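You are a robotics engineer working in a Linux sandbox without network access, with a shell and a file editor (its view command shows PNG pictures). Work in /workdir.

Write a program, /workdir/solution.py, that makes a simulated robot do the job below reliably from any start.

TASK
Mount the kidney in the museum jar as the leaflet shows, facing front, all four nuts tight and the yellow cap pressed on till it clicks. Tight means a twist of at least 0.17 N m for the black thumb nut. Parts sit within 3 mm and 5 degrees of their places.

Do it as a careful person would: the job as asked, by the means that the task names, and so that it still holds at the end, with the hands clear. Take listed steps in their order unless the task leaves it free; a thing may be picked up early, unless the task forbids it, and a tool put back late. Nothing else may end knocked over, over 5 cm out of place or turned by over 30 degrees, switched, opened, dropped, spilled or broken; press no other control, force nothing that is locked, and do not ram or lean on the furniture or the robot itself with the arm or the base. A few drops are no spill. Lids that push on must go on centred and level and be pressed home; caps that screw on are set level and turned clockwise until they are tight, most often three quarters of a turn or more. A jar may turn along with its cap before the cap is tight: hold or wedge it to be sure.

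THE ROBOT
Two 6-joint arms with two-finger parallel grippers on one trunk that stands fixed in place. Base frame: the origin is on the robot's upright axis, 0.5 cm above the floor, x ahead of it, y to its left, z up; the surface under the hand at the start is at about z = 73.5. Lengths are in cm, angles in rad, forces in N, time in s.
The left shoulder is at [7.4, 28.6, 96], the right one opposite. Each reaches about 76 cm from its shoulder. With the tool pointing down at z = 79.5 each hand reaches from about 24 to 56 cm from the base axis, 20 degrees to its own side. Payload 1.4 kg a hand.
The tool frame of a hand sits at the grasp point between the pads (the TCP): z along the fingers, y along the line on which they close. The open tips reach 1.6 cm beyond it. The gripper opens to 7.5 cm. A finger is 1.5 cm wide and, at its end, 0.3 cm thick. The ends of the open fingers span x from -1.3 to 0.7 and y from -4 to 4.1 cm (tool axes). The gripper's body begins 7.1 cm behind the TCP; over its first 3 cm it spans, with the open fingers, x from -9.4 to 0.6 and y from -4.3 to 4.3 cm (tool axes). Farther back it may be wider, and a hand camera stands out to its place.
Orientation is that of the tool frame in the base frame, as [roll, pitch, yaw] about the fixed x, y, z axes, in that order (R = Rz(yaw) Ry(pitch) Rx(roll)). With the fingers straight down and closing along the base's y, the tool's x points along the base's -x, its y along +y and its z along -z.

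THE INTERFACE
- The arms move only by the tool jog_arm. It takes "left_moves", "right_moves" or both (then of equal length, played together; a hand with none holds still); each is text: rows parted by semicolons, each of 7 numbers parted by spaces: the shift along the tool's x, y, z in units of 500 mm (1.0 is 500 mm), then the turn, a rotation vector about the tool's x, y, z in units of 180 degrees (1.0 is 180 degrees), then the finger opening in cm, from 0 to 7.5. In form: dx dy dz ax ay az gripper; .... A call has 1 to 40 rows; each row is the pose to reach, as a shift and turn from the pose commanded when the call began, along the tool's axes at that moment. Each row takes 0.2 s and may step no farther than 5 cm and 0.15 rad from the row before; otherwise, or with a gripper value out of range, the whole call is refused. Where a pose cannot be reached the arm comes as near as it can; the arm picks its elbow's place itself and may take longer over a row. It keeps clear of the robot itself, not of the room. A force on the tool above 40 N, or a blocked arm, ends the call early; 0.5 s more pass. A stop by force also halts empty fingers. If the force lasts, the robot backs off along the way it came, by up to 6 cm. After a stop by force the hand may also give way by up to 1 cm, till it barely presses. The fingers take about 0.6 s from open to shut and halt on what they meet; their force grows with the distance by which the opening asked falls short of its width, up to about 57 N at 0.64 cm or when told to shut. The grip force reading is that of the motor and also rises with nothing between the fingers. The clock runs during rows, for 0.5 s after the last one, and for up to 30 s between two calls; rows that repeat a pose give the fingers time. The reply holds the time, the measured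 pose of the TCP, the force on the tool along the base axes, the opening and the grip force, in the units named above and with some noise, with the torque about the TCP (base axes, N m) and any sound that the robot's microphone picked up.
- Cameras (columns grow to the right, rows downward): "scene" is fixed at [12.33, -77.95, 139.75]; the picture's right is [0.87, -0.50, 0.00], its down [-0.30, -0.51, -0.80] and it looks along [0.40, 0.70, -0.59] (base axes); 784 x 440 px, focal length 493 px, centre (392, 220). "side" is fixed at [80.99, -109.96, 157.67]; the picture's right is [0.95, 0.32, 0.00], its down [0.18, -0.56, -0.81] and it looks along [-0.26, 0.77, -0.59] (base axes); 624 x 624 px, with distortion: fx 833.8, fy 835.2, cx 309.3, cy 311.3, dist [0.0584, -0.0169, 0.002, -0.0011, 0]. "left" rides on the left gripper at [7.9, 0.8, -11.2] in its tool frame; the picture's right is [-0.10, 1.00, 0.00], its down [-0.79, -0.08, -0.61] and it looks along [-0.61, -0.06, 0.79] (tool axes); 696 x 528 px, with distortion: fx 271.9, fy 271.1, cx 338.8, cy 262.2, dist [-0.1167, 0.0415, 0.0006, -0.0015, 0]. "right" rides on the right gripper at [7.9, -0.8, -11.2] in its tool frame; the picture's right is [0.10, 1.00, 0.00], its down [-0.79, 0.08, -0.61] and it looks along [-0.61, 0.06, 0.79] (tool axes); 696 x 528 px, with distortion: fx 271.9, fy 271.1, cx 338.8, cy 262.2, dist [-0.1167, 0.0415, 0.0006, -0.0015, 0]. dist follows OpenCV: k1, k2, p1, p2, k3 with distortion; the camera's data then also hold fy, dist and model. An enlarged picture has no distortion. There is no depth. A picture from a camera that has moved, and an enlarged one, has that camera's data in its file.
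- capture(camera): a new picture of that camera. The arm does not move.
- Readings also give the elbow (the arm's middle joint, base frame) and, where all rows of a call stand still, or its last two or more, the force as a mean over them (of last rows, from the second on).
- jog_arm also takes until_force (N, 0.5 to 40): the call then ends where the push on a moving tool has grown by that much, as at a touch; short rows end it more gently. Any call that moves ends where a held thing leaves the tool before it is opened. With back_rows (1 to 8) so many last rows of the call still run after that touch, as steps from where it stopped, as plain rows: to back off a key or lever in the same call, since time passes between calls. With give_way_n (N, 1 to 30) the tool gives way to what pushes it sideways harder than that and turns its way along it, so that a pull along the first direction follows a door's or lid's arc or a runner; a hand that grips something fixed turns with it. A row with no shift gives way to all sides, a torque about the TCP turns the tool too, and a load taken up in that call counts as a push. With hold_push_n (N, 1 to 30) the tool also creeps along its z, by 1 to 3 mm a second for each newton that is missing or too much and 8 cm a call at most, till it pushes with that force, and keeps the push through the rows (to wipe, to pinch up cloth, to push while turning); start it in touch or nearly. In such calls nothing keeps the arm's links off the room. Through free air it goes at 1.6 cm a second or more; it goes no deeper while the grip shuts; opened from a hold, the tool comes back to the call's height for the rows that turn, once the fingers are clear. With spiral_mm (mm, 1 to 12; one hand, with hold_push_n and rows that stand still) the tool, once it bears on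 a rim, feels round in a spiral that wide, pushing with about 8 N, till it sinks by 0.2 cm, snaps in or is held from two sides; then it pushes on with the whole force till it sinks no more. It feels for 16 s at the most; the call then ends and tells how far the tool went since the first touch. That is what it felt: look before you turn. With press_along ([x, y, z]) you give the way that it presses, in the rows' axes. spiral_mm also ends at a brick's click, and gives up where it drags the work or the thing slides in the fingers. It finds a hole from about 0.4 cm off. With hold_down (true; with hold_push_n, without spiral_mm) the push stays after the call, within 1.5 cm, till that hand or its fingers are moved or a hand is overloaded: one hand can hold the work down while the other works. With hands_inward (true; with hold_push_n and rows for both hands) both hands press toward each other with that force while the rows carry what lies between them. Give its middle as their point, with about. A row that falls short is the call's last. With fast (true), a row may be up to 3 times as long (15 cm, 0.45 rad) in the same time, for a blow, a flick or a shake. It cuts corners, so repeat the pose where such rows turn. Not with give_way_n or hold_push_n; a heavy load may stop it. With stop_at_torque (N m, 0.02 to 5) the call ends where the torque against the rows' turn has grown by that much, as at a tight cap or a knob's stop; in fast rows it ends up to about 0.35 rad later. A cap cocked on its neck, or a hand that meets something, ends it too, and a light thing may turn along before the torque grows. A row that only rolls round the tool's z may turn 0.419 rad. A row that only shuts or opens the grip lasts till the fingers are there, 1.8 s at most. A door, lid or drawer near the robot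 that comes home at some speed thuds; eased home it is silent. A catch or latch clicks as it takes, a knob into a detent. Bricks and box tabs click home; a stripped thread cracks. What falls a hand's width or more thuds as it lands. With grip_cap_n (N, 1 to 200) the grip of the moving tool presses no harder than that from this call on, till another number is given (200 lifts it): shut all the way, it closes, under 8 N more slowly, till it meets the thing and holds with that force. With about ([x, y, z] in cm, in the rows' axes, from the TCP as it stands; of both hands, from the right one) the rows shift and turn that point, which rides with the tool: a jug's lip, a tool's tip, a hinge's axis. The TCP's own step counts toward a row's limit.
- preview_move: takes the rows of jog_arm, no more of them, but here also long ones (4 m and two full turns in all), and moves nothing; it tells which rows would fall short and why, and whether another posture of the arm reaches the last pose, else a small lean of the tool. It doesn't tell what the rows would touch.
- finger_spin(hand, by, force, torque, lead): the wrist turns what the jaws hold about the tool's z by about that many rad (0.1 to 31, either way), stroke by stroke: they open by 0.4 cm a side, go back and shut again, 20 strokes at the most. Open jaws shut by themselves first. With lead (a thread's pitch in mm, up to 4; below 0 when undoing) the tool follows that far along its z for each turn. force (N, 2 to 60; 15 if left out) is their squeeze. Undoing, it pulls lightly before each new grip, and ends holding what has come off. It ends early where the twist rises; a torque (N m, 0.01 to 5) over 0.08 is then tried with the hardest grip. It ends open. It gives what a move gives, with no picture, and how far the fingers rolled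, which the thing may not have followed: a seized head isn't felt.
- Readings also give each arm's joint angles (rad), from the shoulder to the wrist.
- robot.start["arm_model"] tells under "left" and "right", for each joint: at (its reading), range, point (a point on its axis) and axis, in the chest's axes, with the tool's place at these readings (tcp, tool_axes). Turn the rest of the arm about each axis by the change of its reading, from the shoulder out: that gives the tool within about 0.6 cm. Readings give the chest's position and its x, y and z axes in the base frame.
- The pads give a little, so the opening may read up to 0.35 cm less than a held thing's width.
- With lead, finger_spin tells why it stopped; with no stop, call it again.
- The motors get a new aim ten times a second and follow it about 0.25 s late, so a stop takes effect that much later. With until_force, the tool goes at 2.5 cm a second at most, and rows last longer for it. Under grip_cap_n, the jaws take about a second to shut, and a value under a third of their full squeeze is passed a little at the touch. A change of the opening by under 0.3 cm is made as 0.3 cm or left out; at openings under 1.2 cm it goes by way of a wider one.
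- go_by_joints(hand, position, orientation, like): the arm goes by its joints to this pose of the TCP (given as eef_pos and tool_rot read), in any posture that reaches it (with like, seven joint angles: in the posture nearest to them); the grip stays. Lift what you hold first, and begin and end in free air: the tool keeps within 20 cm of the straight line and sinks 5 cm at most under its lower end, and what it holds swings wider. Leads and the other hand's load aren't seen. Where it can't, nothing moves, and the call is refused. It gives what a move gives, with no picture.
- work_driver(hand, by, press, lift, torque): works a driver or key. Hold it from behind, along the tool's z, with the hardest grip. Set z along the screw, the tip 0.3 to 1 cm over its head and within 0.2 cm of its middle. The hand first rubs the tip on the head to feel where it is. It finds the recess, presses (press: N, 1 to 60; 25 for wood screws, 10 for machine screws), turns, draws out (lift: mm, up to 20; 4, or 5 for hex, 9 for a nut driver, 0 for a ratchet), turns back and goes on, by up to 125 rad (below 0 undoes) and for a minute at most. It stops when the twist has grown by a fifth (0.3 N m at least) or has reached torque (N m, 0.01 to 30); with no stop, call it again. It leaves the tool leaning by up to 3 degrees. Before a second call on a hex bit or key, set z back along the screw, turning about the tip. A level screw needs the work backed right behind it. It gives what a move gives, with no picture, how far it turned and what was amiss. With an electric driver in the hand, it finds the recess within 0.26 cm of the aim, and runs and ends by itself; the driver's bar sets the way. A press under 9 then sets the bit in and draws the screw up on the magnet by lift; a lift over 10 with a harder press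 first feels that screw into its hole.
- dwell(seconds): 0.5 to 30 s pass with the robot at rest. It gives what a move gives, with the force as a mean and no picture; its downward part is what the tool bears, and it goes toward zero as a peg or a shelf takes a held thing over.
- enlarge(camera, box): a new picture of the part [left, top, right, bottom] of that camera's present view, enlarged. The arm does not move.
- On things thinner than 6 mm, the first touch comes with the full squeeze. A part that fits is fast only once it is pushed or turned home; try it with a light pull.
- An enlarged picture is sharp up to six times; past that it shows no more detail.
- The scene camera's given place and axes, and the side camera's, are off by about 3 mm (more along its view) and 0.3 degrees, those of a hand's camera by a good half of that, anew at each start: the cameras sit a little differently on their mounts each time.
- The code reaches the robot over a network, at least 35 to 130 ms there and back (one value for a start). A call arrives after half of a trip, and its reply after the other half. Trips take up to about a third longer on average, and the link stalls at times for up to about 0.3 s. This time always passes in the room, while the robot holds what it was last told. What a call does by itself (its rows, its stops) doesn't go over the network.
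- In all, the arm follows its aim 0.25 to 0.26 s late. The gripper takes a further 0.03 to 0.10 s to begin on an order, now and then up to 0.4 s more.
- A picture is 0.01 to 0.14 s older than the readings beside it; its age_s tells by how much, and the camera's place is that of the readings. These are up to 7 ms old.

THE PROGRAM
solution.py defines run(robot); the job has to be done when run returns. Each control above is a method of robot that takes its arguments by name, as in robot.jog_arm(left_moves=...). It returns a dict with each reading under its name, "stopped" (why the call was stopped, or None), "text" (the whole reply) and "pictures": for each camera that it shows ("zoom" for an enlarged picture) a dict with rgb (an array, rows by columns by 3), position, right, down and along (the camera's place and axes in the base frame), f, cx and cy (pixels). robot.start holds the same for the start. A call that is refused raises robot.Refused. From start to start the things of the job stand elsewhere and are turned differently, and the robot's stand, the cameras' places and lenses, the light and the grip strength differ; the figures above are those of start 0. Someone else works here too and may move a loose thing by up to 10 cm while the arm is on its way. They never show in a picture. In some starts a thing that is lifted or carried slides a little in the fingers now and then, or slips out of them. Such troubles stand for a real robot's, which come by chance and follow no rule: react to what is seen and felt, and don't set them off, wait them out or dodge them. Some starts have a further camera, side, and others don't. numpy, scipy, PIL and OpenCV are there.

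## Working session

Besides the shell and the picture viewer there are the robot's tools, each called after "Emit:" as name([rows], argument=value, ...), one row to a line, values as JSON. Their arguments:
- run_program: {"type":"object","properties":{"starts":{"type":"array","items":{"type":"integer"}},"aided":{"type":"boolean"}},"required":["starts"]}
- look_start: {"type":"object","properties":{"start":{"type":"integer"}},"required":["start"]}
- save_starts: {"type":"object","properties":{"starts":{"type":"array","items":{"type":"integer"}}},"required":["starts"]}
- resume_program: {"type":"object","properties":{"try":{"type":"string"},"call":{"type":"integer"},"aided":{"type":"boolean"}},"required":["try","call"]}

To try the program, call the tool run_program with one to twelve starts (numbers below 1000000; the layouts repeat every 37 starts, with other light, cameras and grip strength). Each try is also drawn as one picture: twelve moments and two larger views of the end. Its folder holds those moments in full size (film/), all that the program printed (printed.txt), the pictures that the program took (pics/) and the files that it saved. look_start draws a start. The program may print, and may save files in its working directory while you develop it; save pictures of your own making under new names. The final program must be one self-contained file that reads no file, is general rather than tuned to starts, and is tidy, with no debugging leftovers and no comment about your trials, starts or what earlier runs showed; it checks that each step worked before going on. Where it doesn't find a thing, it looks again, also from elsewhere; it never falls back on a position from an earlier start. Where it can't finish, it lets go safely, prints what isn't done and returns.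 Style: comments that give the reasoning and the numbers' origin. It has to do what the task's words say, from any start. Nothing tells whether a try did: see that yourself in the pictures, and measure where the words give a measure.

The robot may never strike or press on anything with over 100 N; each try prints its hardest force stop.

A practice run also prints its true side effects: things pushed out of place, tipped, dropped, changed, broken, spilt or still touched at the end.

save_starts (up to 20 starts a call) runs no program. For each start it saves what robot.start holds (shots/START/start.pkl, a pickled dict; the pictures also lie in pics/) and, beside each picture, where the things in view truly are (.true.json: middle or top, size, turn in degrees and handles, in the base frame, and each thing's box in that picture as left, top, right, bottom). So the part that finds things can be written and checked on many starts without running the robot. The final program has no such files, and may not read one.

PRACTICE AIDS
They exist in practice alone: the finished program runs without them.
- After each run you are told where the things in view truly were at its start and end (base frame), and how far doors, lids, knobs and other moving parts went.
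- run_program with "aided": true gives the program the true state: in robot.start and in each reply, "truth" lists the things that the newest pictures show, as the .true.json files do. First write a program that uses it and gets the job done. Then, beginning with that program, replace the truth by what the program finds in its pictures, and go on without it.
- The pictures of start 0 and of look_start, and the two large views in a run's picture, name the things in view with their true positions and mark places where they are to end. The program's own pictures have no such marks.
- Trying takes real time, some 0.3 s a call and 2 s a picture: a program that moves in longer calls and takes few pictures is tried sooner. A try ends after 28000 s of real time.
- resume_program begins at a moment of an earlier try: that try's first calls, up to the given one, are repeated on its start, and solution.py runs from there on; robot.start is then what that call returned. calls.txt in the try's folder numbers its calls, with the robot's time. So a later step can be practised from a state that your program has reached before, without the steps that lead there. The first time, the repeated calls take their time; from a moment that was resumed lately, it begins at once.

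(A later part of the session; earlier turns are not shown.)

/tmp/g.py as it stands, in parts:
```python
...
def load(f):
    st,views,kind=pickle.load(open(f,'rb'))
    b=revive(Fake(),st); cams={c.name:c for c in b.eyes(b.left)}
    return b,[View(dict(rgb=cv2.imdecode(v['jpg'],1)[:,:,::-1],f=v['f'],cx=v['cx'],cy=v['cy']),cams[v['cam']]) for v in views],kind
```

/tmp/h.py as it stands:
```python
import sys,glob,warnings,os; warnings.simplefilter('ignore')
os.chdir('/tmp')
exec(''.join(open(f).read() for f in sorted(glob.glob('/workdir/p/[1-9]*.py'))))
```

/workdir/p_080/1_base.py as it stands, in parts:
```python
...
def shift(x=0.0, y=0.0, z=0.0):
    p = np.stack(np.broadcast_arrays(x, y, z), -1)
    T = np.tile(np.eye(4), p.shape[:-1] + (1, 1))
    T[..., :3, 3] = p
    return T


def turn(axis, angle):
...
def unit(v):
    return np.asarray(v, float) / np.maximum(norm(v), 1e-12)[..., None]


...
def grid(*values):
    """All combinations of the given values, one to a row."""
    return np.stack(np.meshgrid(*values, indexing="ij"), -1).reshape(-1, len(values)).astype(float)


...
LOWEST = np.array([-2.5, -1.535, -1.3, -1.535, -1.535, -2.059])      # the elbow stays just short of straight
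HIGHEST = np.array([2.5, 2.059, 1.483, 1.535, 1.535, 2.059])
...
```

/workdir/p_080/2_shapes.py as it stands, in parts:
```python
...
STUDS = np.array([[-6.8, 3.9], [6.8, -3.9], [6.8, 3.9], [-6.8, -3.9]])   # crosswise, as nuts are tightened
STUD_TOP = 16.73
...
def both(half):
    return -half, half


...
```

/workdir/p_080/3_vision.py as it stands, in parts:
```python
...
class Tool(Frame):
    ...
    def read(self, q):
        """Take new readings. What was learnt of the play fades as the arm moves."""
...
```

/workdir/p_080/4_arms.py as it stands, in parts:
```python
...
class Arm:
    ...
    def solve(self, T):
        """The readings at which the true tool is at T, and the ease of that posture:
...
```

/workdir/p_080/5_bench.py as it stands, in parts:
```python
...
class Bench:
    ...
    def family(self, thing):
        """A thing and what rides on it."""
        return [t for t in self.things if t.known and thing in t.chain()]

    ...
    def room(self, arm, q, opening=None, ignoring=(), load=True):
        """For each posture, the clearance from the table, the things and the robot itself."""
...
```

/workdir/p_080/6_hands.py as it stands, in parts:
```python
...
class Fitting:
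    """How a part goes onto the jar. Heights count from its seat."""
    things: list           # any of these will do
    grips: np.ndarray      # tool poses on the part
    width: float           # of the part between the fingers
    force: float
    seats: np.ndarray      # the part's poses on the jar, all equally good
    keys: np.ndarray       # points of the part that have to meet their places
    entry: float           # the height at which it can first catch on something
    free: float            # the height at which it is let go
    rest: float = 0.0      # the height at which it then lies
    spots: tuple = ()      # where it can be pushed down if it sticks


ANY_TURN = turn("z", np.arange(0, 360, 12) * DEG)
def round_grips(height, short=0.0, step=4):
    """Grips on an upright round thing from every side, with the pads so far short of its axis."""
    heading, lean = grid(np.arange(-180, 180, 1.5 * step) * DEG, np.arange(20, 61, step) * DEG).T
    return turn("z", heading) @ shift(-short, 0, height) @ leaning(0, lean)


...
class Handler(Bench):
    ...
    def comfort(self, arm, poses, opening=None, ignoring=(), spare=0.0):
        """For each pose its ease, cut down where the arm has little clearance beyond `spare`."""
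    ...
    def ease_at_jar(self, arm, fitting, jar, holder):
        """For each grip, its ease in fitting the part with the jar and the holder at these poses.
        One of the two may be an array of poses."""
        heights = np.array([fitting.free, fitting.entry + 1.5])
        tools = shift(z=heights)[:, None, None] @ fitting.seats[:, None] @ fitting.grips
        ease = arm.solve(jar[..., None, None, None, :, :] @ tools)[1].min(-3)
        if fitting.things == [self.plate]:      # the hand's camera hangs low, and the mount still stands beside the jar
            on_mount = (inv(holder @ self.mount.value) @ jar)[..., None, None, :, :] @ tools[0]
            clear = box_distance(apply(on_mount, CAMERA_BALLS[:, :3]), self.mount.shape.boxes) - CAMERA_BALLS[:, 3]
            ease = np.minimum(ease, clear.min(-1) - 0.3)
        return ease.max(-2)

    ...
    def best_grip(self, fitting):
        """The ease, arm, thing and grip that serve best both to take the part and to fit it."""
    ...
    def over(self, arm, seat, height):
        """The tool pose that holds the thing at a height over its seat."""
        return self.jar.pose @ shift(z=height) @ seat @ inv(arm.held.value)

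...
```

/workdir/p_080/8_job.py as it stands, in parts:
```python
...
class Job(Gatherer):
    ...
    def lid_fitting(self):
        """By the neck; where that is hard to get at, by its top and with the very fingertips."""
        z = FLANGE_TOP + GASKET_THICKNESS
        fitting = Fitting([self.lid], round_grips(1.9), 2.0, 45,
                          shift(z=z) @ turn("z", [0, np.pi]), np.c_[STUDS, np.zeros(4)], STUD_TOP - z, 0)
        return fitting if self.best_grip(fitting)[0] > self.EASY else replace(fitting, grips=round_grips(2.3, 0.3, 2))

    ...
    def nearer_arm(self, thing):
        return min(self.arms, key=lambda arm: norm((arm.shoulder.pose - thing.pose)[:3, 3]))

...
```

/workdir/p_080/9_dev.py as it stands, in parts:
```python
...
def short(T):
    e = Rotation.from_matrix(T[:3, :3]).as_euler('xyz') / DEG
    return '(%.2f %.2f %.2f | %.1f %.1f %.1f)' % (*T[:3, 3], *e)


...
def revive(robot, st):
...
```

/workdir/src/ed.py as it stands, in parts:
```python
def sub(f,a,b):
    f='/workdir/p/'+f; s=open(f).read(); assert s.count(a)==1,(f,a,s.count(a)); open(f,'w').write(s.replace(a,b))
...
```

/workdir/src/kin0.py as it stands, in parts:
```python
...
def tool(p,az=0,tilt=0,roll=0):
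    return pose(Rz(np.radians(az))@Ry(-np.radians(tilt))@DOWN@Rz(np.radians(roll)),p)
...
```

```bash
cd /workdir && cat m; ./m 081.156 3 600 'o107_*'; cat p/4_arms.py; grep -n "def lid_shape" -A22 p/2_shapes.py;  grep -n "def jar_shape" -A32 p/2_shapes.py
```

```text
#!/usr/bin/env python3
import sys,glob,cv2,numpy as np
# usage: m run cols width pattern...
run=glob.glob('/workdir/runs/'+sys.argv[1].replace('.','*_start')if'.'in sys.argv[1] else '/workdir/runs/%s_*'%sys.argv[1])[0]
cols,w=int(sys.argv[2]),int(sys.argv[3]); fs=[f for p in sys.argv[4:] for f in sorted(glob.glob(run+'/'+p+'*')) if f.endswith(('jpg','png'))]
h=int(w*524/696); o=[]
for f in fs:
    im=cv2.imread(f)
    if f.endswith(('_l.jpg','_r.jpg')): im=im[::-1,::-1]
    s=min(w/im.shape[1],h/im.shape[0]); im=cv2.resize(im,None,fx=s,fy=s,interpolation=cv2.INTER_AREA)[:h,:w]
    c=np.zeros((h,w,3),np.uint8); c[:im.shape[0],:im.shape[1]]=im; cv2.putText(c,f.split('/')[-1][:-4],(4,16),0,0.5,(0,255,255),1); o.append(c)
while len(o)%cols: o.append(o[0]*0)
cv2.imwrite('/workdir/v/m.jpg',np.vstack([np.hstack(o[i:i+cols]) for i in range(0,len(o),cols)]),[cv2.IMWRITE_JPEG_QUALITY,90])
# ---------------------------------------------------------------------------
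# Cameras and arms.
# ---------------------------------------------------------------------------

class Camera(Frame):
    def __init__(self, robot, belief, name, parent, parent_as_read, spread):
        self.robot, self.name, self.lens = robot, name, robot.start["pictures"][name]
        T = shift(*self.lens["position"])
        T[:3, :3] = Rotation.from_matrix(np.array([self.lens[k] for k in ("right", "down", "along")]).T).as_matrix()
        super().__init__(belief, inv(parent_as_read) @ T, parent, spread)
        self.size = np.array(self.lens["rgb"].shape[1::-1])

    def pixels(self, seen):
        """Where points given in the camera's axes fall in its plain, distorted picture."""
        flat = (seen[..., :2] / np.maximum(seen[..., 2:], 0.1)).clip(-3, 3)
        k1, k2 = self.lens.get("dist", (0, 0))[:2]
        r2 = (flat ** 2).sum(-1, keepdims=True)
        return flat * (1 + k1 * r2 + k2 * r2 ** 2) * self.lens["f"] + [self.lens["cx"], self.lens["cy"]]

    def sees(self, points):
        pixels = self.pixels(apply(inv(self.pose), points))
        return (pixels > 3).all(1) & (pixels < self.size - 3).all(1) & ~self.belief.hidden(self.pose[:3, 3], points)

    def look(self, points=None, margin=1.0):
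        """A picture, enlarged as far as it still holds these points with a margin in cm."""
        box = np.r_[0, 0, self.size]
        if points is not None:
            seen = apply(inv(self.pose), points)
            pixels = self.pixels(np.vstack([seen + [m, m, 0] for m in both(margin)])).clip(0, self.size)
            low, high = pixels.min(0), pixels.max(0)
            size = self.size * np.clip(((high - low) / self.size).max(), 1 / 6, 1)
            corner = np.clip((low + high - size) / 2, 0, self.size - size)
            box = np.r_[corner, corner + size]
        reply = self.robot.enlarge(camera=self.name, box=box.round().astype(int).tolist())
        return View(reply["pictures"]["zoom"], self)


def row_length(A, B):
    """The size of a step from A to B in cm, such that a row's 0.15 rad count as much as its 5 cm."""
    D = inv(A) @ B
    return np.maximum(norm(D[..., :3, 3]), 5 / 0.15 * Rotation.from_matrix(D[..., :3, :3]).magnitude())


class Arm:
    """One arm. Motion is planned in joint readings and sent as rows of tool poses."""

    FRICTION = np.array([2.8, 5.7, 2.2, 3.8, 3.7, 3.3]) * 1e-3      # how far a joint stops short, measured (rad)
    STIFFNESS = np.array([80, 80, 80, 10, 10, 10]) * 100.0          # measured, N cm per rad
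    TREMOR = 0.06                                                   # how far a move ends off by chance, measured (cm)
    MOST_TRIM = np.array([0.01, 0.05, 0.05, 0.08, 0.08, 0.05])      # what 5 N of load take, or 1 N sideways (rad)

    def __init__(self, robot, belief, side, on_reply):
        self.robot, self.side, self.on_reply = robot, side, on_reply
        self.outward = 1 if side == "left" else -1
        self.shoulder = Frame(belief, SHOULDERS[side], None, [0.9, 0.5, 0.6, 0.015, 0.02, 0.015])
        self.tool = Tool(belief, self.shoulder)
        self.take(robot.start)
        self.camera = Camera(robot, belief, side, self.tool, SHOULDERS[side] @ forward(self.q),
                             [0.17, 0.17, 0.25, 0.004, 0.004, 0.004])
        self.opening = 7.5
        self.told = self.q              # the posture last commanded
        self.adrift = False             # whether that is only known roughly
        self.trim = np.zeros(6)         # what has to be added to a command to make up for a load
        self.held = None

    def take(self, reply):
        """Take in new readings. The TCP reads finer than the joints do, so it refines them."""
        r, mirror = reply[self.side + "_joint angles"], -self.outward
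        q = np.array([mirror * r[0], r[1], r[3] - np.pi / 2, r[4], mirror * (np.pi / 2 - r[5]), mirror * r[6]])
        J = jacobian(q)[:3]
        miss = reply[self.side + "_eef_pos"] - (SHOULDERS[self.side] @ forward(q))[:3, 3]
        self.tool.read(q + J.T @ np.linalg.solve(J @ J.T + np.eye(3) * (0.008 / 0.0006) ** 2, miss))
        self.shoulder.shape = arm_shape(self.q)
        self.force, self.torque = (np.array(reply[self.side + key]) for key in ("_force", "_ft_torque"))
        self.width = max(float(reply[self.side + "_width"]), 0)
        self.tool.shape = hand_shape(round(self.width, 1))

    def find_fingers(self):
        """Learn how the camera sits on the hand from where it shows the fingertips."""
        hand, self.tool.shape, self.tool.placed = self.tool.shape, finger_outline(self.width), False
        view = self.camera.look(apply(self.pose, self.tool.shape.edges[:, :3]))
        self.tool.belief.observe([view], [self.tool])
        self.tool.shape, self.tool.placed = hand, True

    @property
    def q(self):
        return self.tool.readings

    @property
    def pose(self):
        return self.tool.pose

    def pose_at(self, q):
        return self.shoulder.pose @ forward(q + self.tool.error(q))

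    def solve(self, T):
        """The readings at which the true tool is at T, and the ease of that posture:
        the cm of reach or the tenths of a rad to a joint's limit, whichever is less."""
        true, reach = inverse(inv(self.shoulder.pose) @ T)
        q = true - self.tool.error(true)
        q = true - self.tool.error(q)
        reach = np.minimum(reach, inverse(forward(q))[1])
        limits = np.minimum(np.minimum(q, true) - LOWEST, HIGHEST - np.maximum(q, true)).min(-1)
        return q, np.minimum(10 * limits, reach)

    def balls(self, q, opening=None, load=True):
        """The arm at these postures as balls: their middles and their radii."""
        frames = [self.shoulder.pose @ F for F in links(q + self.tool.error(q))]
        hand = hand_balls(round(self.width if opening is None else opening, 1))
        if self.held and load:
            hand = np.vstack([hand, np.pad(apply(self.held.value, self.held.shape.points), ((0, 0), (0, 1)))])
        parts = [(frames[6], hand), (frames[3], WRIST_BALLS), (frames[2], FOREARM_BALLS)]
        return np.concatenate([apply(F, b[:, :3]) for F, b in parts], -2), np.concatenate([b[:, 3] for _, b in parts])

    def play(self, postures, openings=None, **options):
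        """Send postures as rows, in as many calls as it takes."""
        postures = np.array(postures)
        openings = np.full(len(postures), self.opening) if openings is None else openings
        done = 0
        while done < len(postures):
            steps = np.array([gap(forward(self.told), T) for T in forward(postures[done:done + 40])])
            # A rotation vector wraps round at half a turn.
            steps = steps[np.maximum.accumulate(norm(steps[:, 3:])) < 2.8]
            rows = np.c_[steps[:, :3] / 50, steps[:, 3:] / np.pi, openings[done:done + len(steps)]]
            options[self.side + "_moves"] = "; ".join(" ".join(f"{v:.6f}" for v in row) for row in rows)
            reply = self.robot.jog_arm(**options)
            done += len(steps)
            self.told, self.opening = postures[done - 1], openings[done - 1]
            self.on_reply(reply)
            why = reply["stopped"] or "out of reach" in reply["text"] and "fell short"
            if why:
                self.told, self.adrift = self.q + self.trim, True
                raise (Slipped if "left the tool" in why else Trouble)(f"the {self.side} arm {why}")

    def tie(self):
        """Rows are relative to the last command. In free air, give that anew as an absolute pose."""
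        T = SHOULDERS[self.side] @ forward(self.told)
        with suppress(self.robot.Refused):
            self.on_reply(self.robot.go_by_joints(hand=self.side, position=T[:3, 3].tolist(),
                                                  orientation=Rotation.from_matrix(T[:3, :3]).as_euler("xyz").tolist()))
            self.adrift = False

    def follow(self, corners, pace=4.0):
        """Go through postures, at most `pace` cm a row, starting and ending gently."""
        corners = np.vstack([self.told, np.atleast_2d(corners) + self.trim])
        fine = np.vstack([np.linspace(a, b, 12) for a, b in zip(corners, corners[1:])])
        T = forward(fine)
        along = np.r_[0, np.cumsum(np.maximum(row_length(T[:-1], T[1:]), 25 * np.abs(np.diff(fine, axis=0)).max(1)))]
        n = int(along[-1] / pace + 2.5)
        strides = np.minimum(np.minimum(np.arange(n), np.arange(n)[::-1]) * 0.4 + 0.4, 1)
        at = np.cumsum(strides) / strides.sum() * along[-1]
        self.play(np.array([np.interp(at, along, joint) for joint in fine.T]).T, fast=pace > 4.8)

    def line(self, T, start=None):
        """Poses about 1 cm apart on the straight way to T."""
        start = self.pose if start is None else start
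        step = gap(start, T)
        n = int(max(norm(step[:3]), 20 * norm(step[3:]))) + 1
        return np.array([nudge(start, step * (i + 1) / n) for i in range(n)])

    def glide(self, T, pace=1.5):
        """Straight to T."""
        q, ease = self.solve(self.line(T))
        if ease.min() < 0.02:
            raise Trouble(f"the {self.side} arm can't reach there")
        onward = np.tanh((q - np.vstack([self.q, q[:-1]])) / 0.001)
        self.follow(q + self.FRICTION * onward, pace)

    def back_off(self, T):
        """Slowly toward T, as far as the joints allow."""
        self.follow(np.vstack([self.q, self.solve(self.line(T))[0]]).clip(LOWEST, HIGHEST), 1.0)

    def kick(self, T, force=(0, 0, 0)):
        """A fine step to T, with the pads bearing on what they touch with a force (N). Friction holds
        each joint back, so it is told to go a little too far, then eased. Returns what they fell short by."""
        q, ease = self.solve(T)
        if ease < 0.02:
            raise Trouble(f"the {self.side} arm can't reach there")
        aim, way = q + self.wind_up(q, force), np.tanh(((q - self.q) / 0.0011) ** 3)
        if row_length(forward(self.told), forward(aim + self.trim)) > 4:
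            self.follow(aim)
        self.play([aim + self.trim + extra * self.FRICTION * way for extra in (1.6, 0.5)])
        return q - self.q

    def wind_up(self, q, force):
        """The joints act as springs: how far each has to be told beyond its place for a force at the pads."""
        return jacobian(q, PAD)[:3].T @ force / self.STIFFNESS

    def settle(self, T, points=(PAD,), within=0.06, tries=8):
        """In free air, bring points of the tool close to where they are at T. Their height matters less."""
        step = gap(self.pose, T)
        if norm(step[:3]) > 0.7 or norm(step[3:]) > 0.04:
            self.glide(T)
        for _ in range(tries):
            miss = (apply(T, points) - apply(self.pose, points)) * [1, 1, 0.5]
            if norm(miss).max() < within and norm(gap(self.pose, T)[3:]) < within / 5:
                break
            # What a joint falls short by, beyond friction and tremor, tells how far the load pulls it.
            lag = self.kick(T)
            chance = self.FRICTION + self.TREMOR * norm(inv(jacobian(self.q))[:, :3])
            self.trim = (self.trim + 0.8 * lag - 0.6 * lag.clip(-chance, chance)).clip(-self.MOST_TRIM, self.MOST_TRIM)

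    def fingers(self, opening, force=None):
        """Set the opening; with a force, shut on something no harder than that."""
        self.play([self.told] * 2, [opening] * 2, **({"grip_cap_n": force} if force else {}))


160:def lid_shape():
161-    s = Shape()
162-    s.convex(s.box(both(8.2), both(5.3), (0, LID_THICKNESS)), "glass", crease=0.7, solid=False)
163-    s.box(both(1), both(1), (LID_THICKNESS, NECK_TOP))
164-    s.convex(lathe([(1.0, LID_THICKNESS), (1.0, NECK_TOP)]), "steel", 2.0, 1.0)
165-    s.opening(lathe([(0.58, NECK_TOP)]), "steel", 2.0)
166-    for x, y in STUDS:
167-        s.opening(lathe([(0.32, LID_THICKNESS)], x, y), "glass")
168-    return s
169-
170-
171-def nut_shape():
172-    s = Shape()
173-    s.box(both(1.1), both(1.1), (0, NUT_HEIGHT))
174-    s.convex(lathe([(0.75, 0), (0.75, 0.45)]), "dark", 0.7)
175-    s.convex(lathe([(1.17, 0.42), (1.28, 0.52), (1.28, 1.2), (1.17, 1.3)]), "dark", 0.5)
176-    s.convex(lathe([(1.17, 1.3), (1.17, NUT_HEIGHT)]), "plain", 1.0, 1.0, above=1.3)      # its top shines grey
177-    s.opening(lathe([(0.275, NUT_HEIGHT)]), "bright", 2.0)
178-    s.opening(lathe([(0.275, 0)]), "bright", 2.0, facing=-1)
179-    s.opening(lathe([(0.73, 0)]), "plain", 2.0, facing=-1)      # the collar's end shines too, when it is up
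180-    return s
181-
182-
92:def jar_shape():
93-    s = Shape()
94-    s.box(both(9), both(6.5), (0, 1.52))
95-    s.box(both(5.8), both(3.4), (1.52, FLANGE_TOP))
96-    s.convex(np.vstack([grid(both(9), both(6.38), (0.12, 1.4)), grid(both(8.88), both(6.5), (0.12, 1.4)),
97-                        grid(both(8.88), both(6.38), (0, 1.52))]), "dark", above=0.12)
98-    s.convex(s.box(both(8.2), both(5.3), (13.2, FLANGE_TOP)), "glass", 0.7, 0.5, solid=False)
99-    for x in (-5.2, -4.6), (4.6, 5.2):
100-        for a, b in (-0.46, 0.04), (0.67, 1.64), (2.27, 2.8):
101-            s.convex(np.vstack([grid(x, (a, b), (JAR_FLOOR, 13.1)), grid(x, (a + 0.2, b - 0.2), [13.71])]),
102-                     "plain", 0.6, 0.5)
103-    for x, y in STUDS:
104-        s.box((x - 0.25, x + 0.25), (y - 0.25, y + 0.25), (FLANGE_TOP, STUD_TOP))
105-        s.convex(lathe([(0.25, FLANGE_TOP), (0.25, STUD_TOP - 0.17), (0.14, STUD_TOP)], x, y, 16), "steel", 1.5)
106-    return s
107-
108-
109-def holder_shape():
110-    s = Shape()
111-    s.convex(s.box(both(7), both(6), (0, 0.78)), "wood", crease=0.5, above=0)
112-    for x in (-6.38, -3.62), (3.62, 6.38):
113-        for y in (-4.0, -2.73), (-2.06, -0.83), (2.0, 3.28), (3.94, 5.18):
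114-            s.convex(s.box(x, y, (0.78, 3.38)), "steel", 0.5, 1.0, above=0.78)
115-    return s
116-
117-
118-def plate_shape():
119-    s = Shape()
120-    s.convex(s.box(both(5.1), both(0.22), (0, SHEET_HEIGHT)), "blue", crease=0.3)
121-    return s
122-
123-
124-def mount_shape():
```

View /workdir/v/m.jpg

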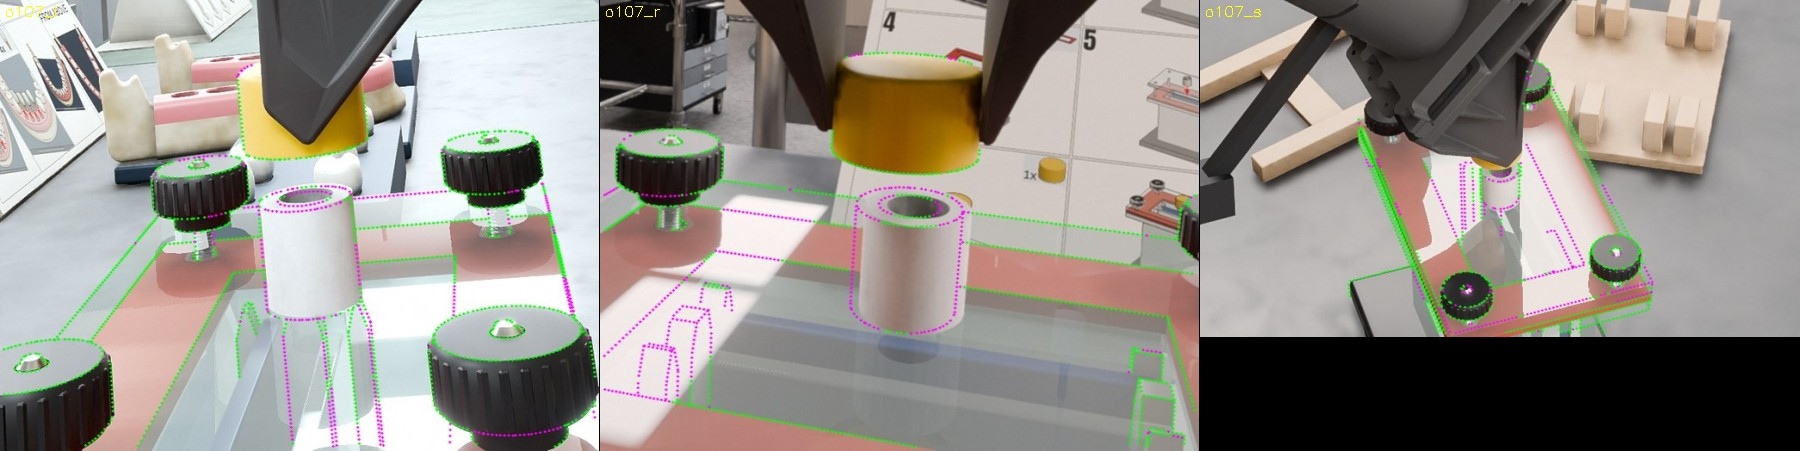

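```bash
cd /workdir && cat /tmp/g.py | head -20; cat > /tmp/k.py <<'E'
import os, sys; os.chdir('/tmp')
import glob
exec(''.join(open(f).read() for f in sorted(glob.glob('/workdir/p/[1-9]*.py'))))
class R: start=None
st = pickle.load(open('/workdir/runs/081_start153/s046.pkl','rb'))[0]
b = revive(R(), st)
arm = b.right; f = b.lid_fitting()
for h in f.entry+1.5, f.entry+0.3, f.free:
    P = b.over(arm, f.seats, h)
    q, e = arm.solve(P)
    print(h, 'ease', e, 'room', b.room(arm, q, None, (b.table, b.left), load=False), 'q', q, [short(p) for p in P])
    print('  room w/o jar', b.room(arm, q, None, (b.table, b.left, *b.family(b.jar)), load=False), b.room(arm, q, None, (b.table, b.left, *b.things), load=False))
print(short(arm.pose), arm.q, LOWEST, HIGHEST)
E
python /tmp/k.py
```

```text
exec(open('/tmp/h.py').read())
class Fake:
    start=None; Refused=Exception
def load(f):
    st,views,kind=pickle.load(open(f,'rb'))
    b=revive(Fake(),st); cams={c.name:c for c in b.eyes(b.left)}
    return b,[View(dict(rgb=cv2.imdecode(v['jpg'],1)[:,:,::-1],f=v['f'],cx=v['cx'],cy=v['cy']),cams[v['cam']]) for v in views],kind
3.83 ease [  2.7  -23.58] room [5.42 4.82] q [[ 0.42  0.86 -0.67  0.63  0.74 -0.63]
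 [ 0.71  1.33 -1.32  2.39 -0.54  2.76]] ['(56.62 2.31 95.80 | -179.5 55.8 -100.8)', '(57.14 4.60 95.80 | -179.5 55.8 79.2)']
  room w/o jar [6. 6.] [6. 6.]
2.63 ease [  3.15 -23.3 ] room [4.22 4.25] q [[ 0.42  0.85 -0.62  0.58  0.74 -0.63]
 [ 0.71  1.34 -1.32  2.37 -0.54  2.76]] ['(56.62 2.31 94.60 | -179.5 55.8 -100.8)', '(57.14 4.60 94.60 | -179.5 55.8 79.2)']
  room w/o jar [6. 6.] [6. 6.]
0 ease [  4.04 -22.75] room [1.59 2.79] q [[ 0.42  0.86 -0.52  0.48  0.74 -0.63]
 [ 0.71  1.38 -1.32  2.34 -0.54  2.76]] ['(56.62 2.31 91.97 | -179.5 55.8 -100.8)', '(57.14 4.60 91.97 | -179.5 55.8 79.2)']
  room w/o jar [6. 6.] [6. 6.]
(56.40 2.42 94.85 | 179.7 55.5 -101.3) [ 0.42  0.86 -0.64  0.6   0.74 -0.63] [-2.5  -1.53 -1.3  -1.53 -1.53 -2.06] [2.5  2.06 1.48 1.53 1.53 2.06]
```

```bash
cd /workdir && sed -i 's/s046/s049/' /tmp/k.py && cat >> /tmp/k.py <<'E'
print(arm.tool.value.reshape(4,6)*1000, arm.trim, short(arm.shoulder.pose))
for n in range(41,50):
    b = revive(R(), pickle.load(open('/workdir/runs/081_start153/s%03d.pkl'%n,'rb'))[0]); arm=b.right
    print(n, arm.q, arm.trim*1000, arm.tool.value[-6:]*1000, short(b.lid.value), arm.solve(arm.pose)[1])
E
python /tmp/k.py; grep -n "def inverse" -A28 p/1_base.py
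```

```text
3.83 ease [ -1.09 -22.47] room [5.52 5.1 ] q [[ 0.41  1.21 -1.41  1.09  0.8  -0.78]
 [ 0.73  1.35 -1.41  2.35 -0.61  2.68]] ['(56.80 2.29 96.00 | 178.7 54.6 -95.7)', '(56.96 4.61 96.00 | 178.7 54.6 84.3)']
  room w/o jar [6. 6.] [6. 6.]
2.63 ease [  0.27 -22.17] room [4.36 4.59] q [[ 0.41  1.1  -1.12  0.95  0.8  -0.78]
 [ 0.73  1.37 -1.41  2.33 -0.61  2.68]] ['(56.80 2.29 94.80 | 178.7 54.6 -95.7)', '(56.96 4.61 94.80 | 178.7 54.6 84.3)']
  room w/o jar [6. 6.] [6. 6.]
0 ease [  1.24 -21.58] room [1.74 3.05] q [[ 0.41  1.02 -0.86  0.79  0.8  -0.78]
 [ 0.73  1.4  -1.41  2.3  -0.61  2.68]] ['(56.80 2.29 92.17 | 178.7 54.6 -95.7)', '(56.96 4.61 92.17 | 178.7 54.6 84.3)']
  room w/o jar [6. 6.] [6. 6.]
(55.08 1.56 98.12 | 179.4 54.5 -95.1) [ 0.41  0.95 -0.97  0.96  0.8  -0.79] [-2.5  -1.53 -1.3  -1.53 -1.53 -2.06] [2.5  2.06 1.48 1.53 1.53 2.06]
[[ -0.32  16.3  -32.99  59.38  10.   -43.6 ]
 [  0.01  -0.01  -0.01  -0.27   0.05  -0.06]
 [  2.43  -0.06   0.43  12.71   8.24  -0.  ]
 [ -0.06 -51.54 109.18 -11.21   1.36   1.93]] [ 0.   -0.02  0.01 -0.03  0.01  0.  ] (6.70 -29.87 95.28 | 0.0 -0.4 -0.2)
41 [ 0.26  1.15 -0.58  0.13 -0.27  0.49] [0. 0. 0. 0. 0. 0.] [0. 0. 0. 0. 0. 0.] (78.33 -15.22 -0.00 | 0.0 0.0 -133.2) 3.49356862595733
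42 [ 0.25  1.19 -0.6   0.13 -0.27  0.5 ] [-0.29  0.22 -2.17  0.37  0.31  0.27] [0. 0. 0. 0. 0. 0.] (78.34 -15.21 -0.00 | -0.0 0.0 -133.2) 3.2608411673500157
43 [ 0.26  1.01 -0.33  0.05 -0.28  0.49] [-0.82  0.23 -0.15 -3.66  0.1  -0.44] [0. 0. 0. 0. 0. 0.] (76.83 -15.58 -0.00 | 0.0 0.0 -133.2) 6.146362852780868
44 [ 0.23  1.22 -0.73  0.04 -0.14  0.13] [-1.24  0.35  0.38 -3.72  1.06 -0.24] [0. 0. 0. 0. 0. 0.] (75.31 -16.10 0.00 | 0.0 0.0 -134.0) 2.2361676776835964
45 [ 0.23  1.29 -0.71 -0.04 -0.14  0.13] [-1.24  0.02  0.18  3.05 -0.22 -0.34] [0. 0. 0. 0. 0. 0.] (75.32 -16.09 0.00 | 0.0 0.0 -134.1) 2.3650203553240416
46 [ 0.42  0.86 -0.64  0.6   0.74 -0.63] [  0.39 -10.44  -6.98 -16.58  10.81   1.  ] [0. 0. 0. 0. 0. 0.] (1.71 -0.02 2.59 | 135.5 37.9 -57.6) 2.9857973371294335
47 [ 0.41  1.04 -1.03  0.92  0.8  -0.77] [  0.48 -11.11  -6.23 -16.87  11.03   0.7 ] [0. 0. 0. 0. 0. 0.] (1.81 -0.03 2.71 | 140.8 41.9 -51.5) 0.5362163676137968
48 [ 0.41  1.11 -1.16  0.96  0.8  -0.78] [  0.9  -22.74  11.49 -27.19  13.52   0.8 ] [ -0.46 -47.53  99.85  10.33   0.95   1.32] (1.81 -0.02 2.71 | 141.0 42.0 -51.3) 0.20257733580701398
49 [ 0.41  0.95 -0.97  0.96  0.8  -0.79] [  0.9  -22.74  11.49 -27.19  13.52   0.8 ] [ -0.06 -51.54 109.18 -11.21   1.36   1.93] (1.81 -0.02 2.71 | 141.2 42.0 -51.1) 0.7340785214240313
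127:def inverse(T):
128-    """Joint angles (elbow up) for tool poses seen from the shoulder, and the reach left over."""
129-    W = T @ inv(WRIST_TO_TOOL)
130-    swing = np.arctan2(W[..., 1, 3], W[..., 0, 3])
131-    W = turn("z", -swing) @ W
132-    pitch = np.arctan2(-W[..., 2, 0], W[..., 0, 0])
133-    out = W[..., 0, 3] - 2 - 7.4 * np.cos(pitch)
134-    up = W[..., 2, 3] + 7.4 * np.sin(pitch)
135-    upper, fore, span = 26.4, np.hypot(24.5, 6), np.hypot(out, up)
136-    bend = np.arccos(np.clip((span ** 2 - upper ** 2 - fore ** 2) / (2 * upper * fore), -1, 1))
137-    shoulder = np.arctan2(out, up) - np.arctan2(fore * np.sin(bend), upper + fore * np.cos(bend))
138-    elbow = bend - np.arctan2(24.5, 6)
139-    q = np.stack([swing, shoulder, elbow, pitch - shoulder - elbow,
140-                  np.arcsin(np.clip(W[..., 1, 0], -1, 1)), np.arctan2(-W[..., 1, 2], W[..., 1, 1])], -1)
141-    return q, upper + fore - span
142-
143-
144-def jacobian(q, point=(0, 0, 0)):
145-    """How a point of the tool shifts and turns (shoulder axes) with each joint."""
146-    *frames, tool = links(q)
147-    axes = np.array([F[:3, "xyz".index(axis)] for F, (axis, _) in zip(frames, JOINTS)])
148-    levers = apply(tool, [point]) - [F[:3, 3] for F in frames]
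149-    return np.vstack([np.cross(axes, levers).T, axes.T])
150-
151-
152-def weight_torques(q):
153-    """What the arm's own weight puts on each joint (N m), from rough masses of its links."""
154-    frames = links(q)
155-    p = [F[..., :3, 3] / 100 for F in frames]
```

```bash
cd /workdir && grep -n "ease_at_jar" p/*.py | cut -c1-170; for d in runs/081_start* runs/065_start*; do echo $d $(sed -n '/STEP 6/,/STEP 7/p' $d/log.txt | grep -E "grip |inspect" | head -2 | cut -d']' -f2- | sed 's/  */ /g' | tr '\n' ' '); done; ./L 081.155 'STEP 11' 'press|lower' 230 | head -24
```

```text
p/6_hands.py:61:    def ease_at_jar(self, arm, fitting, jar, holder):
p/6_hands.py:81:            at_jar = self.ease_at_jar(arm, fitting, self.jar.pose, self.holder.pose)
p/7z_fallen.py:118:        final = fitting.grips[self.ease_at_jar(arm, fitting, self.jar.pose, self.holder.pose) > self.EASY]
p/8_job.py:75:            return np.min([self.ease_at_jar(*task, poses, self.holder.pose).max(-1) for task in tasks], 0)
p/8_job.py:87:            return np.minimum(taking, self.ease_at_jar(arm, fitting, self.jar.pose, poses) + 0.5).max(-1)
runs/081_start153 grip right 2.1880411494530905 (0.86 -0.77 2.82 | 180.0 56.0 -42.0) inspect [-0.28 -0.27 2.51 0.31 0.36 -5.95] doubt 0.017
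runs/081_start154 grip right 3.1937953514863415 (0.41 -0.71 2.48 | 180.0 52.0 -60.0) grip right 3.0670225549607246 (0.41 -0.71 2.48 | 180.0 52.0 -60.0)
runs/081_start155 grip right 3.4376632087961454 (-0.54 0.31 2.68 | -180.0 36.0 150.0) inspect [-0.05 0.04 3.22 0.17 0.22 -0.1 ] doubt 0.014
runs/081_start156 grip right 2.9677745013368835 (-0.08 -0.77 2.53 | -180.0 48.0 -96.0) inspect [-0.05 -0.03 3.04 -0.06 -0.13 0.14] doubt 0.013
runs/081_start157 grip right 1.0076096455516748 (-0.30 -1.12 2.82 | 180.0 56.0 -105.0) inspect [ 0.23 -0.02 3.13 0.46 -0.5 0.08] doubt 0.016
runs/081_start158 grip right 3.2704927955912666 (0.19 -0.60 2.68 | 180.0 36.0 -72.0) inspect [-0.04 -0.17 3.02 1.04 0.24 4.59] doubt 0.013
runs/081_start159 grip right 3.2329067166333405 (0.33 -0.75 2.48 | -180.0 52.0 -66.0) inspect [-0.13 0.05 3.22 0.33 -0.11 0.4 ] doubt 0.014
runs/081_start160 grip right 3.003487923751102 (-0.04 -0.39 2.82 | -180.0 20.0 -96.0) inspect [ 0.02 -0.13 3.22 -0.01 0.1 -0.01] doubt 0.012
runs/081_start161 grip right 3.0357061324941057 (0.21 -0.47 2.76 | 180.0 28.0 -66.0) inspect [-0.09 -0.29 3.08 -0.52 -0.05 0.18] doubt 0.013
runs/081_start162 grip right 3.2064271570831693 (-0.00 -0.68 2.63 | 180.0 40.0 -90.0) inspect [ 0.03 -0.15 3.21 -0.3 -0.19 0.06] doubt 0.013
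runs/081_start163 grip right 3.4453669744703177 (-0.00 -0.68 2.63 | 180.0 40.0 -90.0) inspect [-0.04 -0.11 3.13 -0.28 0.14 0.16] doubt 0.015
runs/081_start164 grip right 3.05593372117832 (-0.05 -0.45 2.79 | -180.0 24.0 -96.0) inspect [ 0.11 0.04 3.38 -0.08 -0.07 -0.05] doubt 0.018
runs/065_start141
runs/065_start142
runs/065_start143
runs/065_start144
runs/065_start145
runs/065_start146
runs/065_start147
runs/065_start148
runs/065_start149
runs/065_start150
runs/065_start151
runs/065_start152
[985 2507s] grip right 3.377281121247343 (0.57 0.00 1.82 | 180.0 32.0 0.0)
[990 2512s] o088 0.1s r:0.97 cap (47.16 -28.34 -0.00 | 0.0 -0.0 -180.0) d0.03
[993 2514s] o089 0.1s r:0.96 cap (47.20 -28.36 -0.00 | 0.0 -0.0 -180.0) d0.05
[998 2518s] shut 2.61
[1009 2549s] o090 9.8s r:0.96/0.67/0.81/0.72/-/-/0.86/- l:0.97/0.67/0.88/0.81/0.81/0.77/0.91/0.92 s:0.97/0.59/0.69/0.79/0.76/0.88/0.94/0.89 cap (0.65 -0.01 2.01 | 179.8 30.7 0.2) d0.27; jar (54.75 -3.72 0.00 | 0.0 0.0 -94.5) d0.03
[1009 2549s] inspect [ 0.01 -0.1 2.07 -0.15 1.37 -0.17] doubt 0.008
[1015 2569s] o091 6.0s r:0.95/0.61/0.82/0.83/-/-/0.86/- l:0.97/0.64/0.91/0.86/0.83/0.82/0.91/0.94 s:0.97/0.61/0.69/0.79/0.80/0.85/-/0.86 cap (0.65 -0.01 1.99 | 179.7 30.7 0.2) d0.02; jar (54.74 -3.71 0.00 | 0.0 0.0 -94.5) d0.01; g
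[1015 2569s] inspect [-0.01 -0.06 1.45 -0.22 0.01 -0.16] doubt 0.007
[1026 2589s] rub [-0.15 -0.01 0.86 -0.09 0.35 -0.1 ]
[1028 2596s] rub [-0.13 0.01 0.6 -0.04 0.29 -0.04]
[1029 2599s] rub [-0.13 0.01 0.61 -0.05 0.33 -0.04]
[1030 2602s] rub [-0.12 -0.02 0.58 -0.14 0.32 0.01]
[1037 2616s] o092 2.5s r:0.72/0.88/0.60/0.95/-/-/0.87/- l:0.68/0.91/0.84/0.94/0.80/0.81/0.90/0.83 s:0.65/0.68/0.77/0.97/0.82/0.87/0.93/0.86 jar (54.74 -3.71 0.00 | 0.0 0.0 -94.5) d0.01; gasket (0.01 0.08 14.00 | -0.0 0.0 0.0) d0.0
[1037 2616s] inspect [ 0.04 0.06 0.61 0.84 -8.85 -0.02] doubt 0.007
[1037 2616s] TROUBLE the cap doesn't sit right
[1044 2626s] o093 0.5s l:0.92 r:0.84 s:0.91 holder (67.62 15.60 -0.00 | 0.0 -0.0 -64.5) d0.28
[1048 2632s] o094 1.8s l:0.74/0.89/0.75/0.96/0.81/0.78/0.80/0.76 r:0.75/0.78/0.80/0.92/0.83/0.79/0.83/0.74 s:0.69/0.71/0.82/0.95/0.85/0.84/0.85/0.89 jar (54.72 -3.71 0.00 | 0.0 0.0 -94.5) d0.02; gasket (0.01 0.08 14.00 | -0.0 0.0 
[1048 2633s] grip right 2.6105733240293256 (0.73 0.08 1.68 | 180.0 44.0 6.0)
[1055 2640s] o095 0.8s r:0.82/0.92/0.68/0.97/0.74/0.87/0.82/0.78 jar (54.72 -3.70 0.00 | 0.0 0.0 -94.5) d0.01; gasket (0.01 0.08 14.00 | -0.0 -0.0 0.0) d0.00; lid (0.01 0.10 14.39 | -0.0 -0.1 -179.9) d0.00; cap (0.08 0.08 16.54 | 
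[1061 2646s] o096 0.9s r:0.79/0.94/0.73/0.96/0.79/0.82/0.72/0.71 jar (54.73 -3.70 0.00 | 0.0 0.0 -94.6) d0.01; gasket (0.01 0.08 14.00 | -0.0 -0.0 0.0) d0.00; lid (0.01 0.10 14.39 | -0.0 -0.1 -179.9) d0.00; cap (0.08 0.08 16.54 | 
[1065 2652s] shut 2.61
[1073 2677s] o097 10.1s r:0.98/0.85/0.90/0.44/-/-/0.88/0.90 l:0.93/0.66/0.87/0.76/0.90/0.85/0.92/0.83 s:0.97/0.60/0.72/0.82/0.76/-/0.77/0.89 cap (0.96 0.01 1.99 | -174.3 44.3 8.5) d0.40; jar (54.72 -3.70 0.00 | 0.0 0.0 -94.5) d0.0
[1073 2677s] inspect [ 0.11 -0.22 1.91 -0.24 -0.64 0.18] doubt 0.008
[1078 2702s] o098 11.7s r:0.93/0.86/0.90/0.49/-/-/0.84/0.94 l:0.94/0.68/0.86/0.73/0.90/0.84/0.94/0.82 s:0.96/0.60/0.73/0.80/0.74/-/0.81/0.86 cap (0.95 0.00 1.99 | -174.0 44.2 8.5) d0.01; jar (54.71 -3.69 0.00 | 0.0 0.0 -94.5) d0.0sed: can't read runs/065_start141/log.txt: No such file or directory
sed: can't read runs/065_start142/log.txt: No such file or directory
sed: can't read runs/065_start143/log.txt: No such file or directory
sed: can't read runs/065_start144/log.txt: No such file or directory
sed: can't read runs/065_start145/log.txt: No such file or directory
sed: can't read runs/065_start146/log.txt: No such file or directory
sed: can't read runs/065_start147/log.txt: No such file or directory
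sed: can't read runs/065_start148/log.txt: No such file or directory
sed: can't read runs/065_start149/log.txt: No such file or directory
sed: can't read runs/065_start150/log.txt: No such file or directory
sed: can't read runs/065_start151/log.txt: No such file or directory
sed: can't read runs/065_start152/log.txt: No such file or directory
```

```bash
cd /workdir && python - <<'E'
import sys; sys.path.insert(0,'src')
from ed import *
sub('6_hands.py', """    spots: tuple = ()      # where it can be pushed down if it sticks
""", """    spots: tuple = ()      # where it can be pushed down if it sticks
    swivels: tuple = (0,)  # the angles by which it may swing round between the fingers on its way
""")
sub('6_hands.py', """        heights = np.array([fitting.free, fitting.entry + 1.5])
        tools = shift(z=heights)[:, None, None] @ fitting.seats[:, None] @ fitting.grips
""", """        height, swivel = grid((fitting.free, fitting.entry + 1.5), fitting.swivels).T
        tools = (shift(z=height) @ turn("z", swivel))[:, None, None] @ fitting.seats[:, None] @ fitting.grips
""")
sub('8_job.py', """        fitting = Fitting([self.lid], round_grips(1.9), 2.0, 45,
                          shift(z=z) @ turn("z", [0, np.pi]), np.c_[STUDS, np.zeros(4)], STUD_TOP - z, 0)
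""", """        fitting = Fitting([self.lid], round_grips(1.9), 2.0, 45, shift(z=z) @ turn("z", [0, np.pi]),
                          np.c_[STUDS, np.zeros(4)], STUD_TOP - z, 0, swivels=both(0.1))
""")
E
grep -n "def both" -A3 p/1_base.py
cat > /tmp/k2.py <<'E'
import os, sys; os.chdir('/tmp')
import glob
exec(''.join(open(f).read() for f in sorted(glob.glob('/workdir/p/[1-9]*.py'))))
class R: start=None
seen={}
for f in sorted(glob.glob('/workdir/runs/0[4-8]*/cp_06.pkl')):
    seen[int(f.split('start')[1].split('/')[0])%37]=f
for k,f in sorted(seen.items()):
    try: b = revive(R(), f)
    except Exception as e: print(k,'x'); continue
    out=[]
    for n in range(3):
        arm, grips = b.nearer_arm(b.lid), b.lid_fitting().grips
        ease = b.comfort(arm, b.lid.pose @ grips, ignoring=b.things, spare=0.1)
        if ease.max()<1: b.lid.value = shift(*3*unit((arm.shoulder.pose - b.lid.pose)[:2, 3]))@b.lid.value; out.append('draw')
    F=b.lid_fitting()
    for sw in (0,), both(0.1):
        e,a,_,g=b.best_grip(replace(F,swivels=sw)); out.append('%.2f %s %s'%(e,a.side[0],short(g)[-14:]))
    print(k,len(F.grips),*out)
E
python /tmp/k2.py
```

```text
0 660 3.12 r .0 24.0 -96.0) 3.14 r .0 24.0 -90.0)
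1 660 3.07 r .0 40.0 156.0) 3.01 r .0 44.0 156.0)
2 660 2.95 r .0 36.0 -78.0) 3.47 r .0 40.0 -84.0)
3 660 3.10 r .0 40.0 -42.0) 3.10 r .0 40.0 -42.0)
4 660 3.39 r .0 44.0 -78.0) 3.40 r .0 44.0 -72.0)
5 2520 draw 2.19 r .0 56.0 -42.0) 2.12 r .0 56.0 -45.0)
6 660 3.19 r .0 52.0 -60.0) 3.19 r .0 52.0 -60.0)
7 660 3.44 r .0 36.0 150.0) 3.36 r .0 40.0 144.0)
8 660 2.97 r .0 48.0 -96.0) 3.33 r .0 52.0 -96.0)
9 2520 1.01 r 0 56.0 -105.0) 0.25 r 0 56.0 -102.0)
10 660 3.27 r .0 36.0 -72.0) 3.29 r .0 36.0 -66.0)
11 660 3.23 r .0 52.0 -66.0) 2.88 r .0 52.0 -60.0)
12 660 3.00 r .0 20.0 -96.0) 3.02 r .0 20.0 -90.0)
13 660 3.04 r .0 28.0 -66.0) 2.94 r .0 28.0 -66.0)
14 660 3.21 r .0 40.0 -90.0) 3.23 r .0 40.0 -84.0)
15 660 3.45 r .0 40.0 -90.0) 3.47 r .0 40.0 -84.0)
16 660 3.06 r .0 24.0 -96.0) 3.07 r .0 24.0 -90.0)
17 660 3.19 r .0 40.0 -90.0) 3.01 r .0 40.0 -84.0)
18 660 2.83 r .0 28.0 -78.0) 2.83 r .0 28.0 -78.0)
19 660 3.17 r .0 36.0 -72.0) 3.19 r .0 36.0 -66.0)
20 660 3.05 r .0 28.0 156.0) 3.05 r .0 28.0 156.0)
21 660 3.19 r .0 32.0 -78.0) 3.20 r .0 32.0 -72.0)
22 660 3.30 r .0 40.0 144.0) 3.30 r .0 40.0 144.0)
23 2520 0.21 r 0 52.0 -132.0) -25.91 l 80.0 20.0 0.0)
24 660 3.21 r .0 36.0 -66.0) 3.21 r .0 36.0 -66.0)
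25 660 2.94 r .0 48.0 156.0) 3.26 r .0 52.0 150.0)
26 660 2.50 l 80.0 48.0 0.0) 2.35 l 80.0 48.0 0.0)
27 2520 2.19 r .0 56.0 -96.0) 2.19 r .0 56.0 -93.0)
28 660 3.15 r .0 32.0 -84.0) 3.17 r .0 32.0 -78.0)
29 660 3.07 r .0 28.0 -84.0) 3.09 r .0 28.0 -78.0)
30 660 3.21 r .0 28.0 -96.0) 3.23 r .0 28.0 -90.0)
31 660 3.09 r .0 28.0 102.0) 3.09 r .0 28.0 102.0)
32 660 3.22 r .0 32.0 -72.0) 3.23 r .0 32.0 -66.0)
33 660 3.32 r 0 20.0 -120.0) 3.34 r 0 20.0 -114.0)
34 660 3.32 r .0 40.0 -66.0) 3.34 r .0 40.0 -60.0)
35 660 3.13 r .0 52.0 -66.0) 3.15 r .0 52.0 -60.0)
36 660 3.17 r .0 40.0 -72.0) 3.20 r .0 40.0 -66.0)
```

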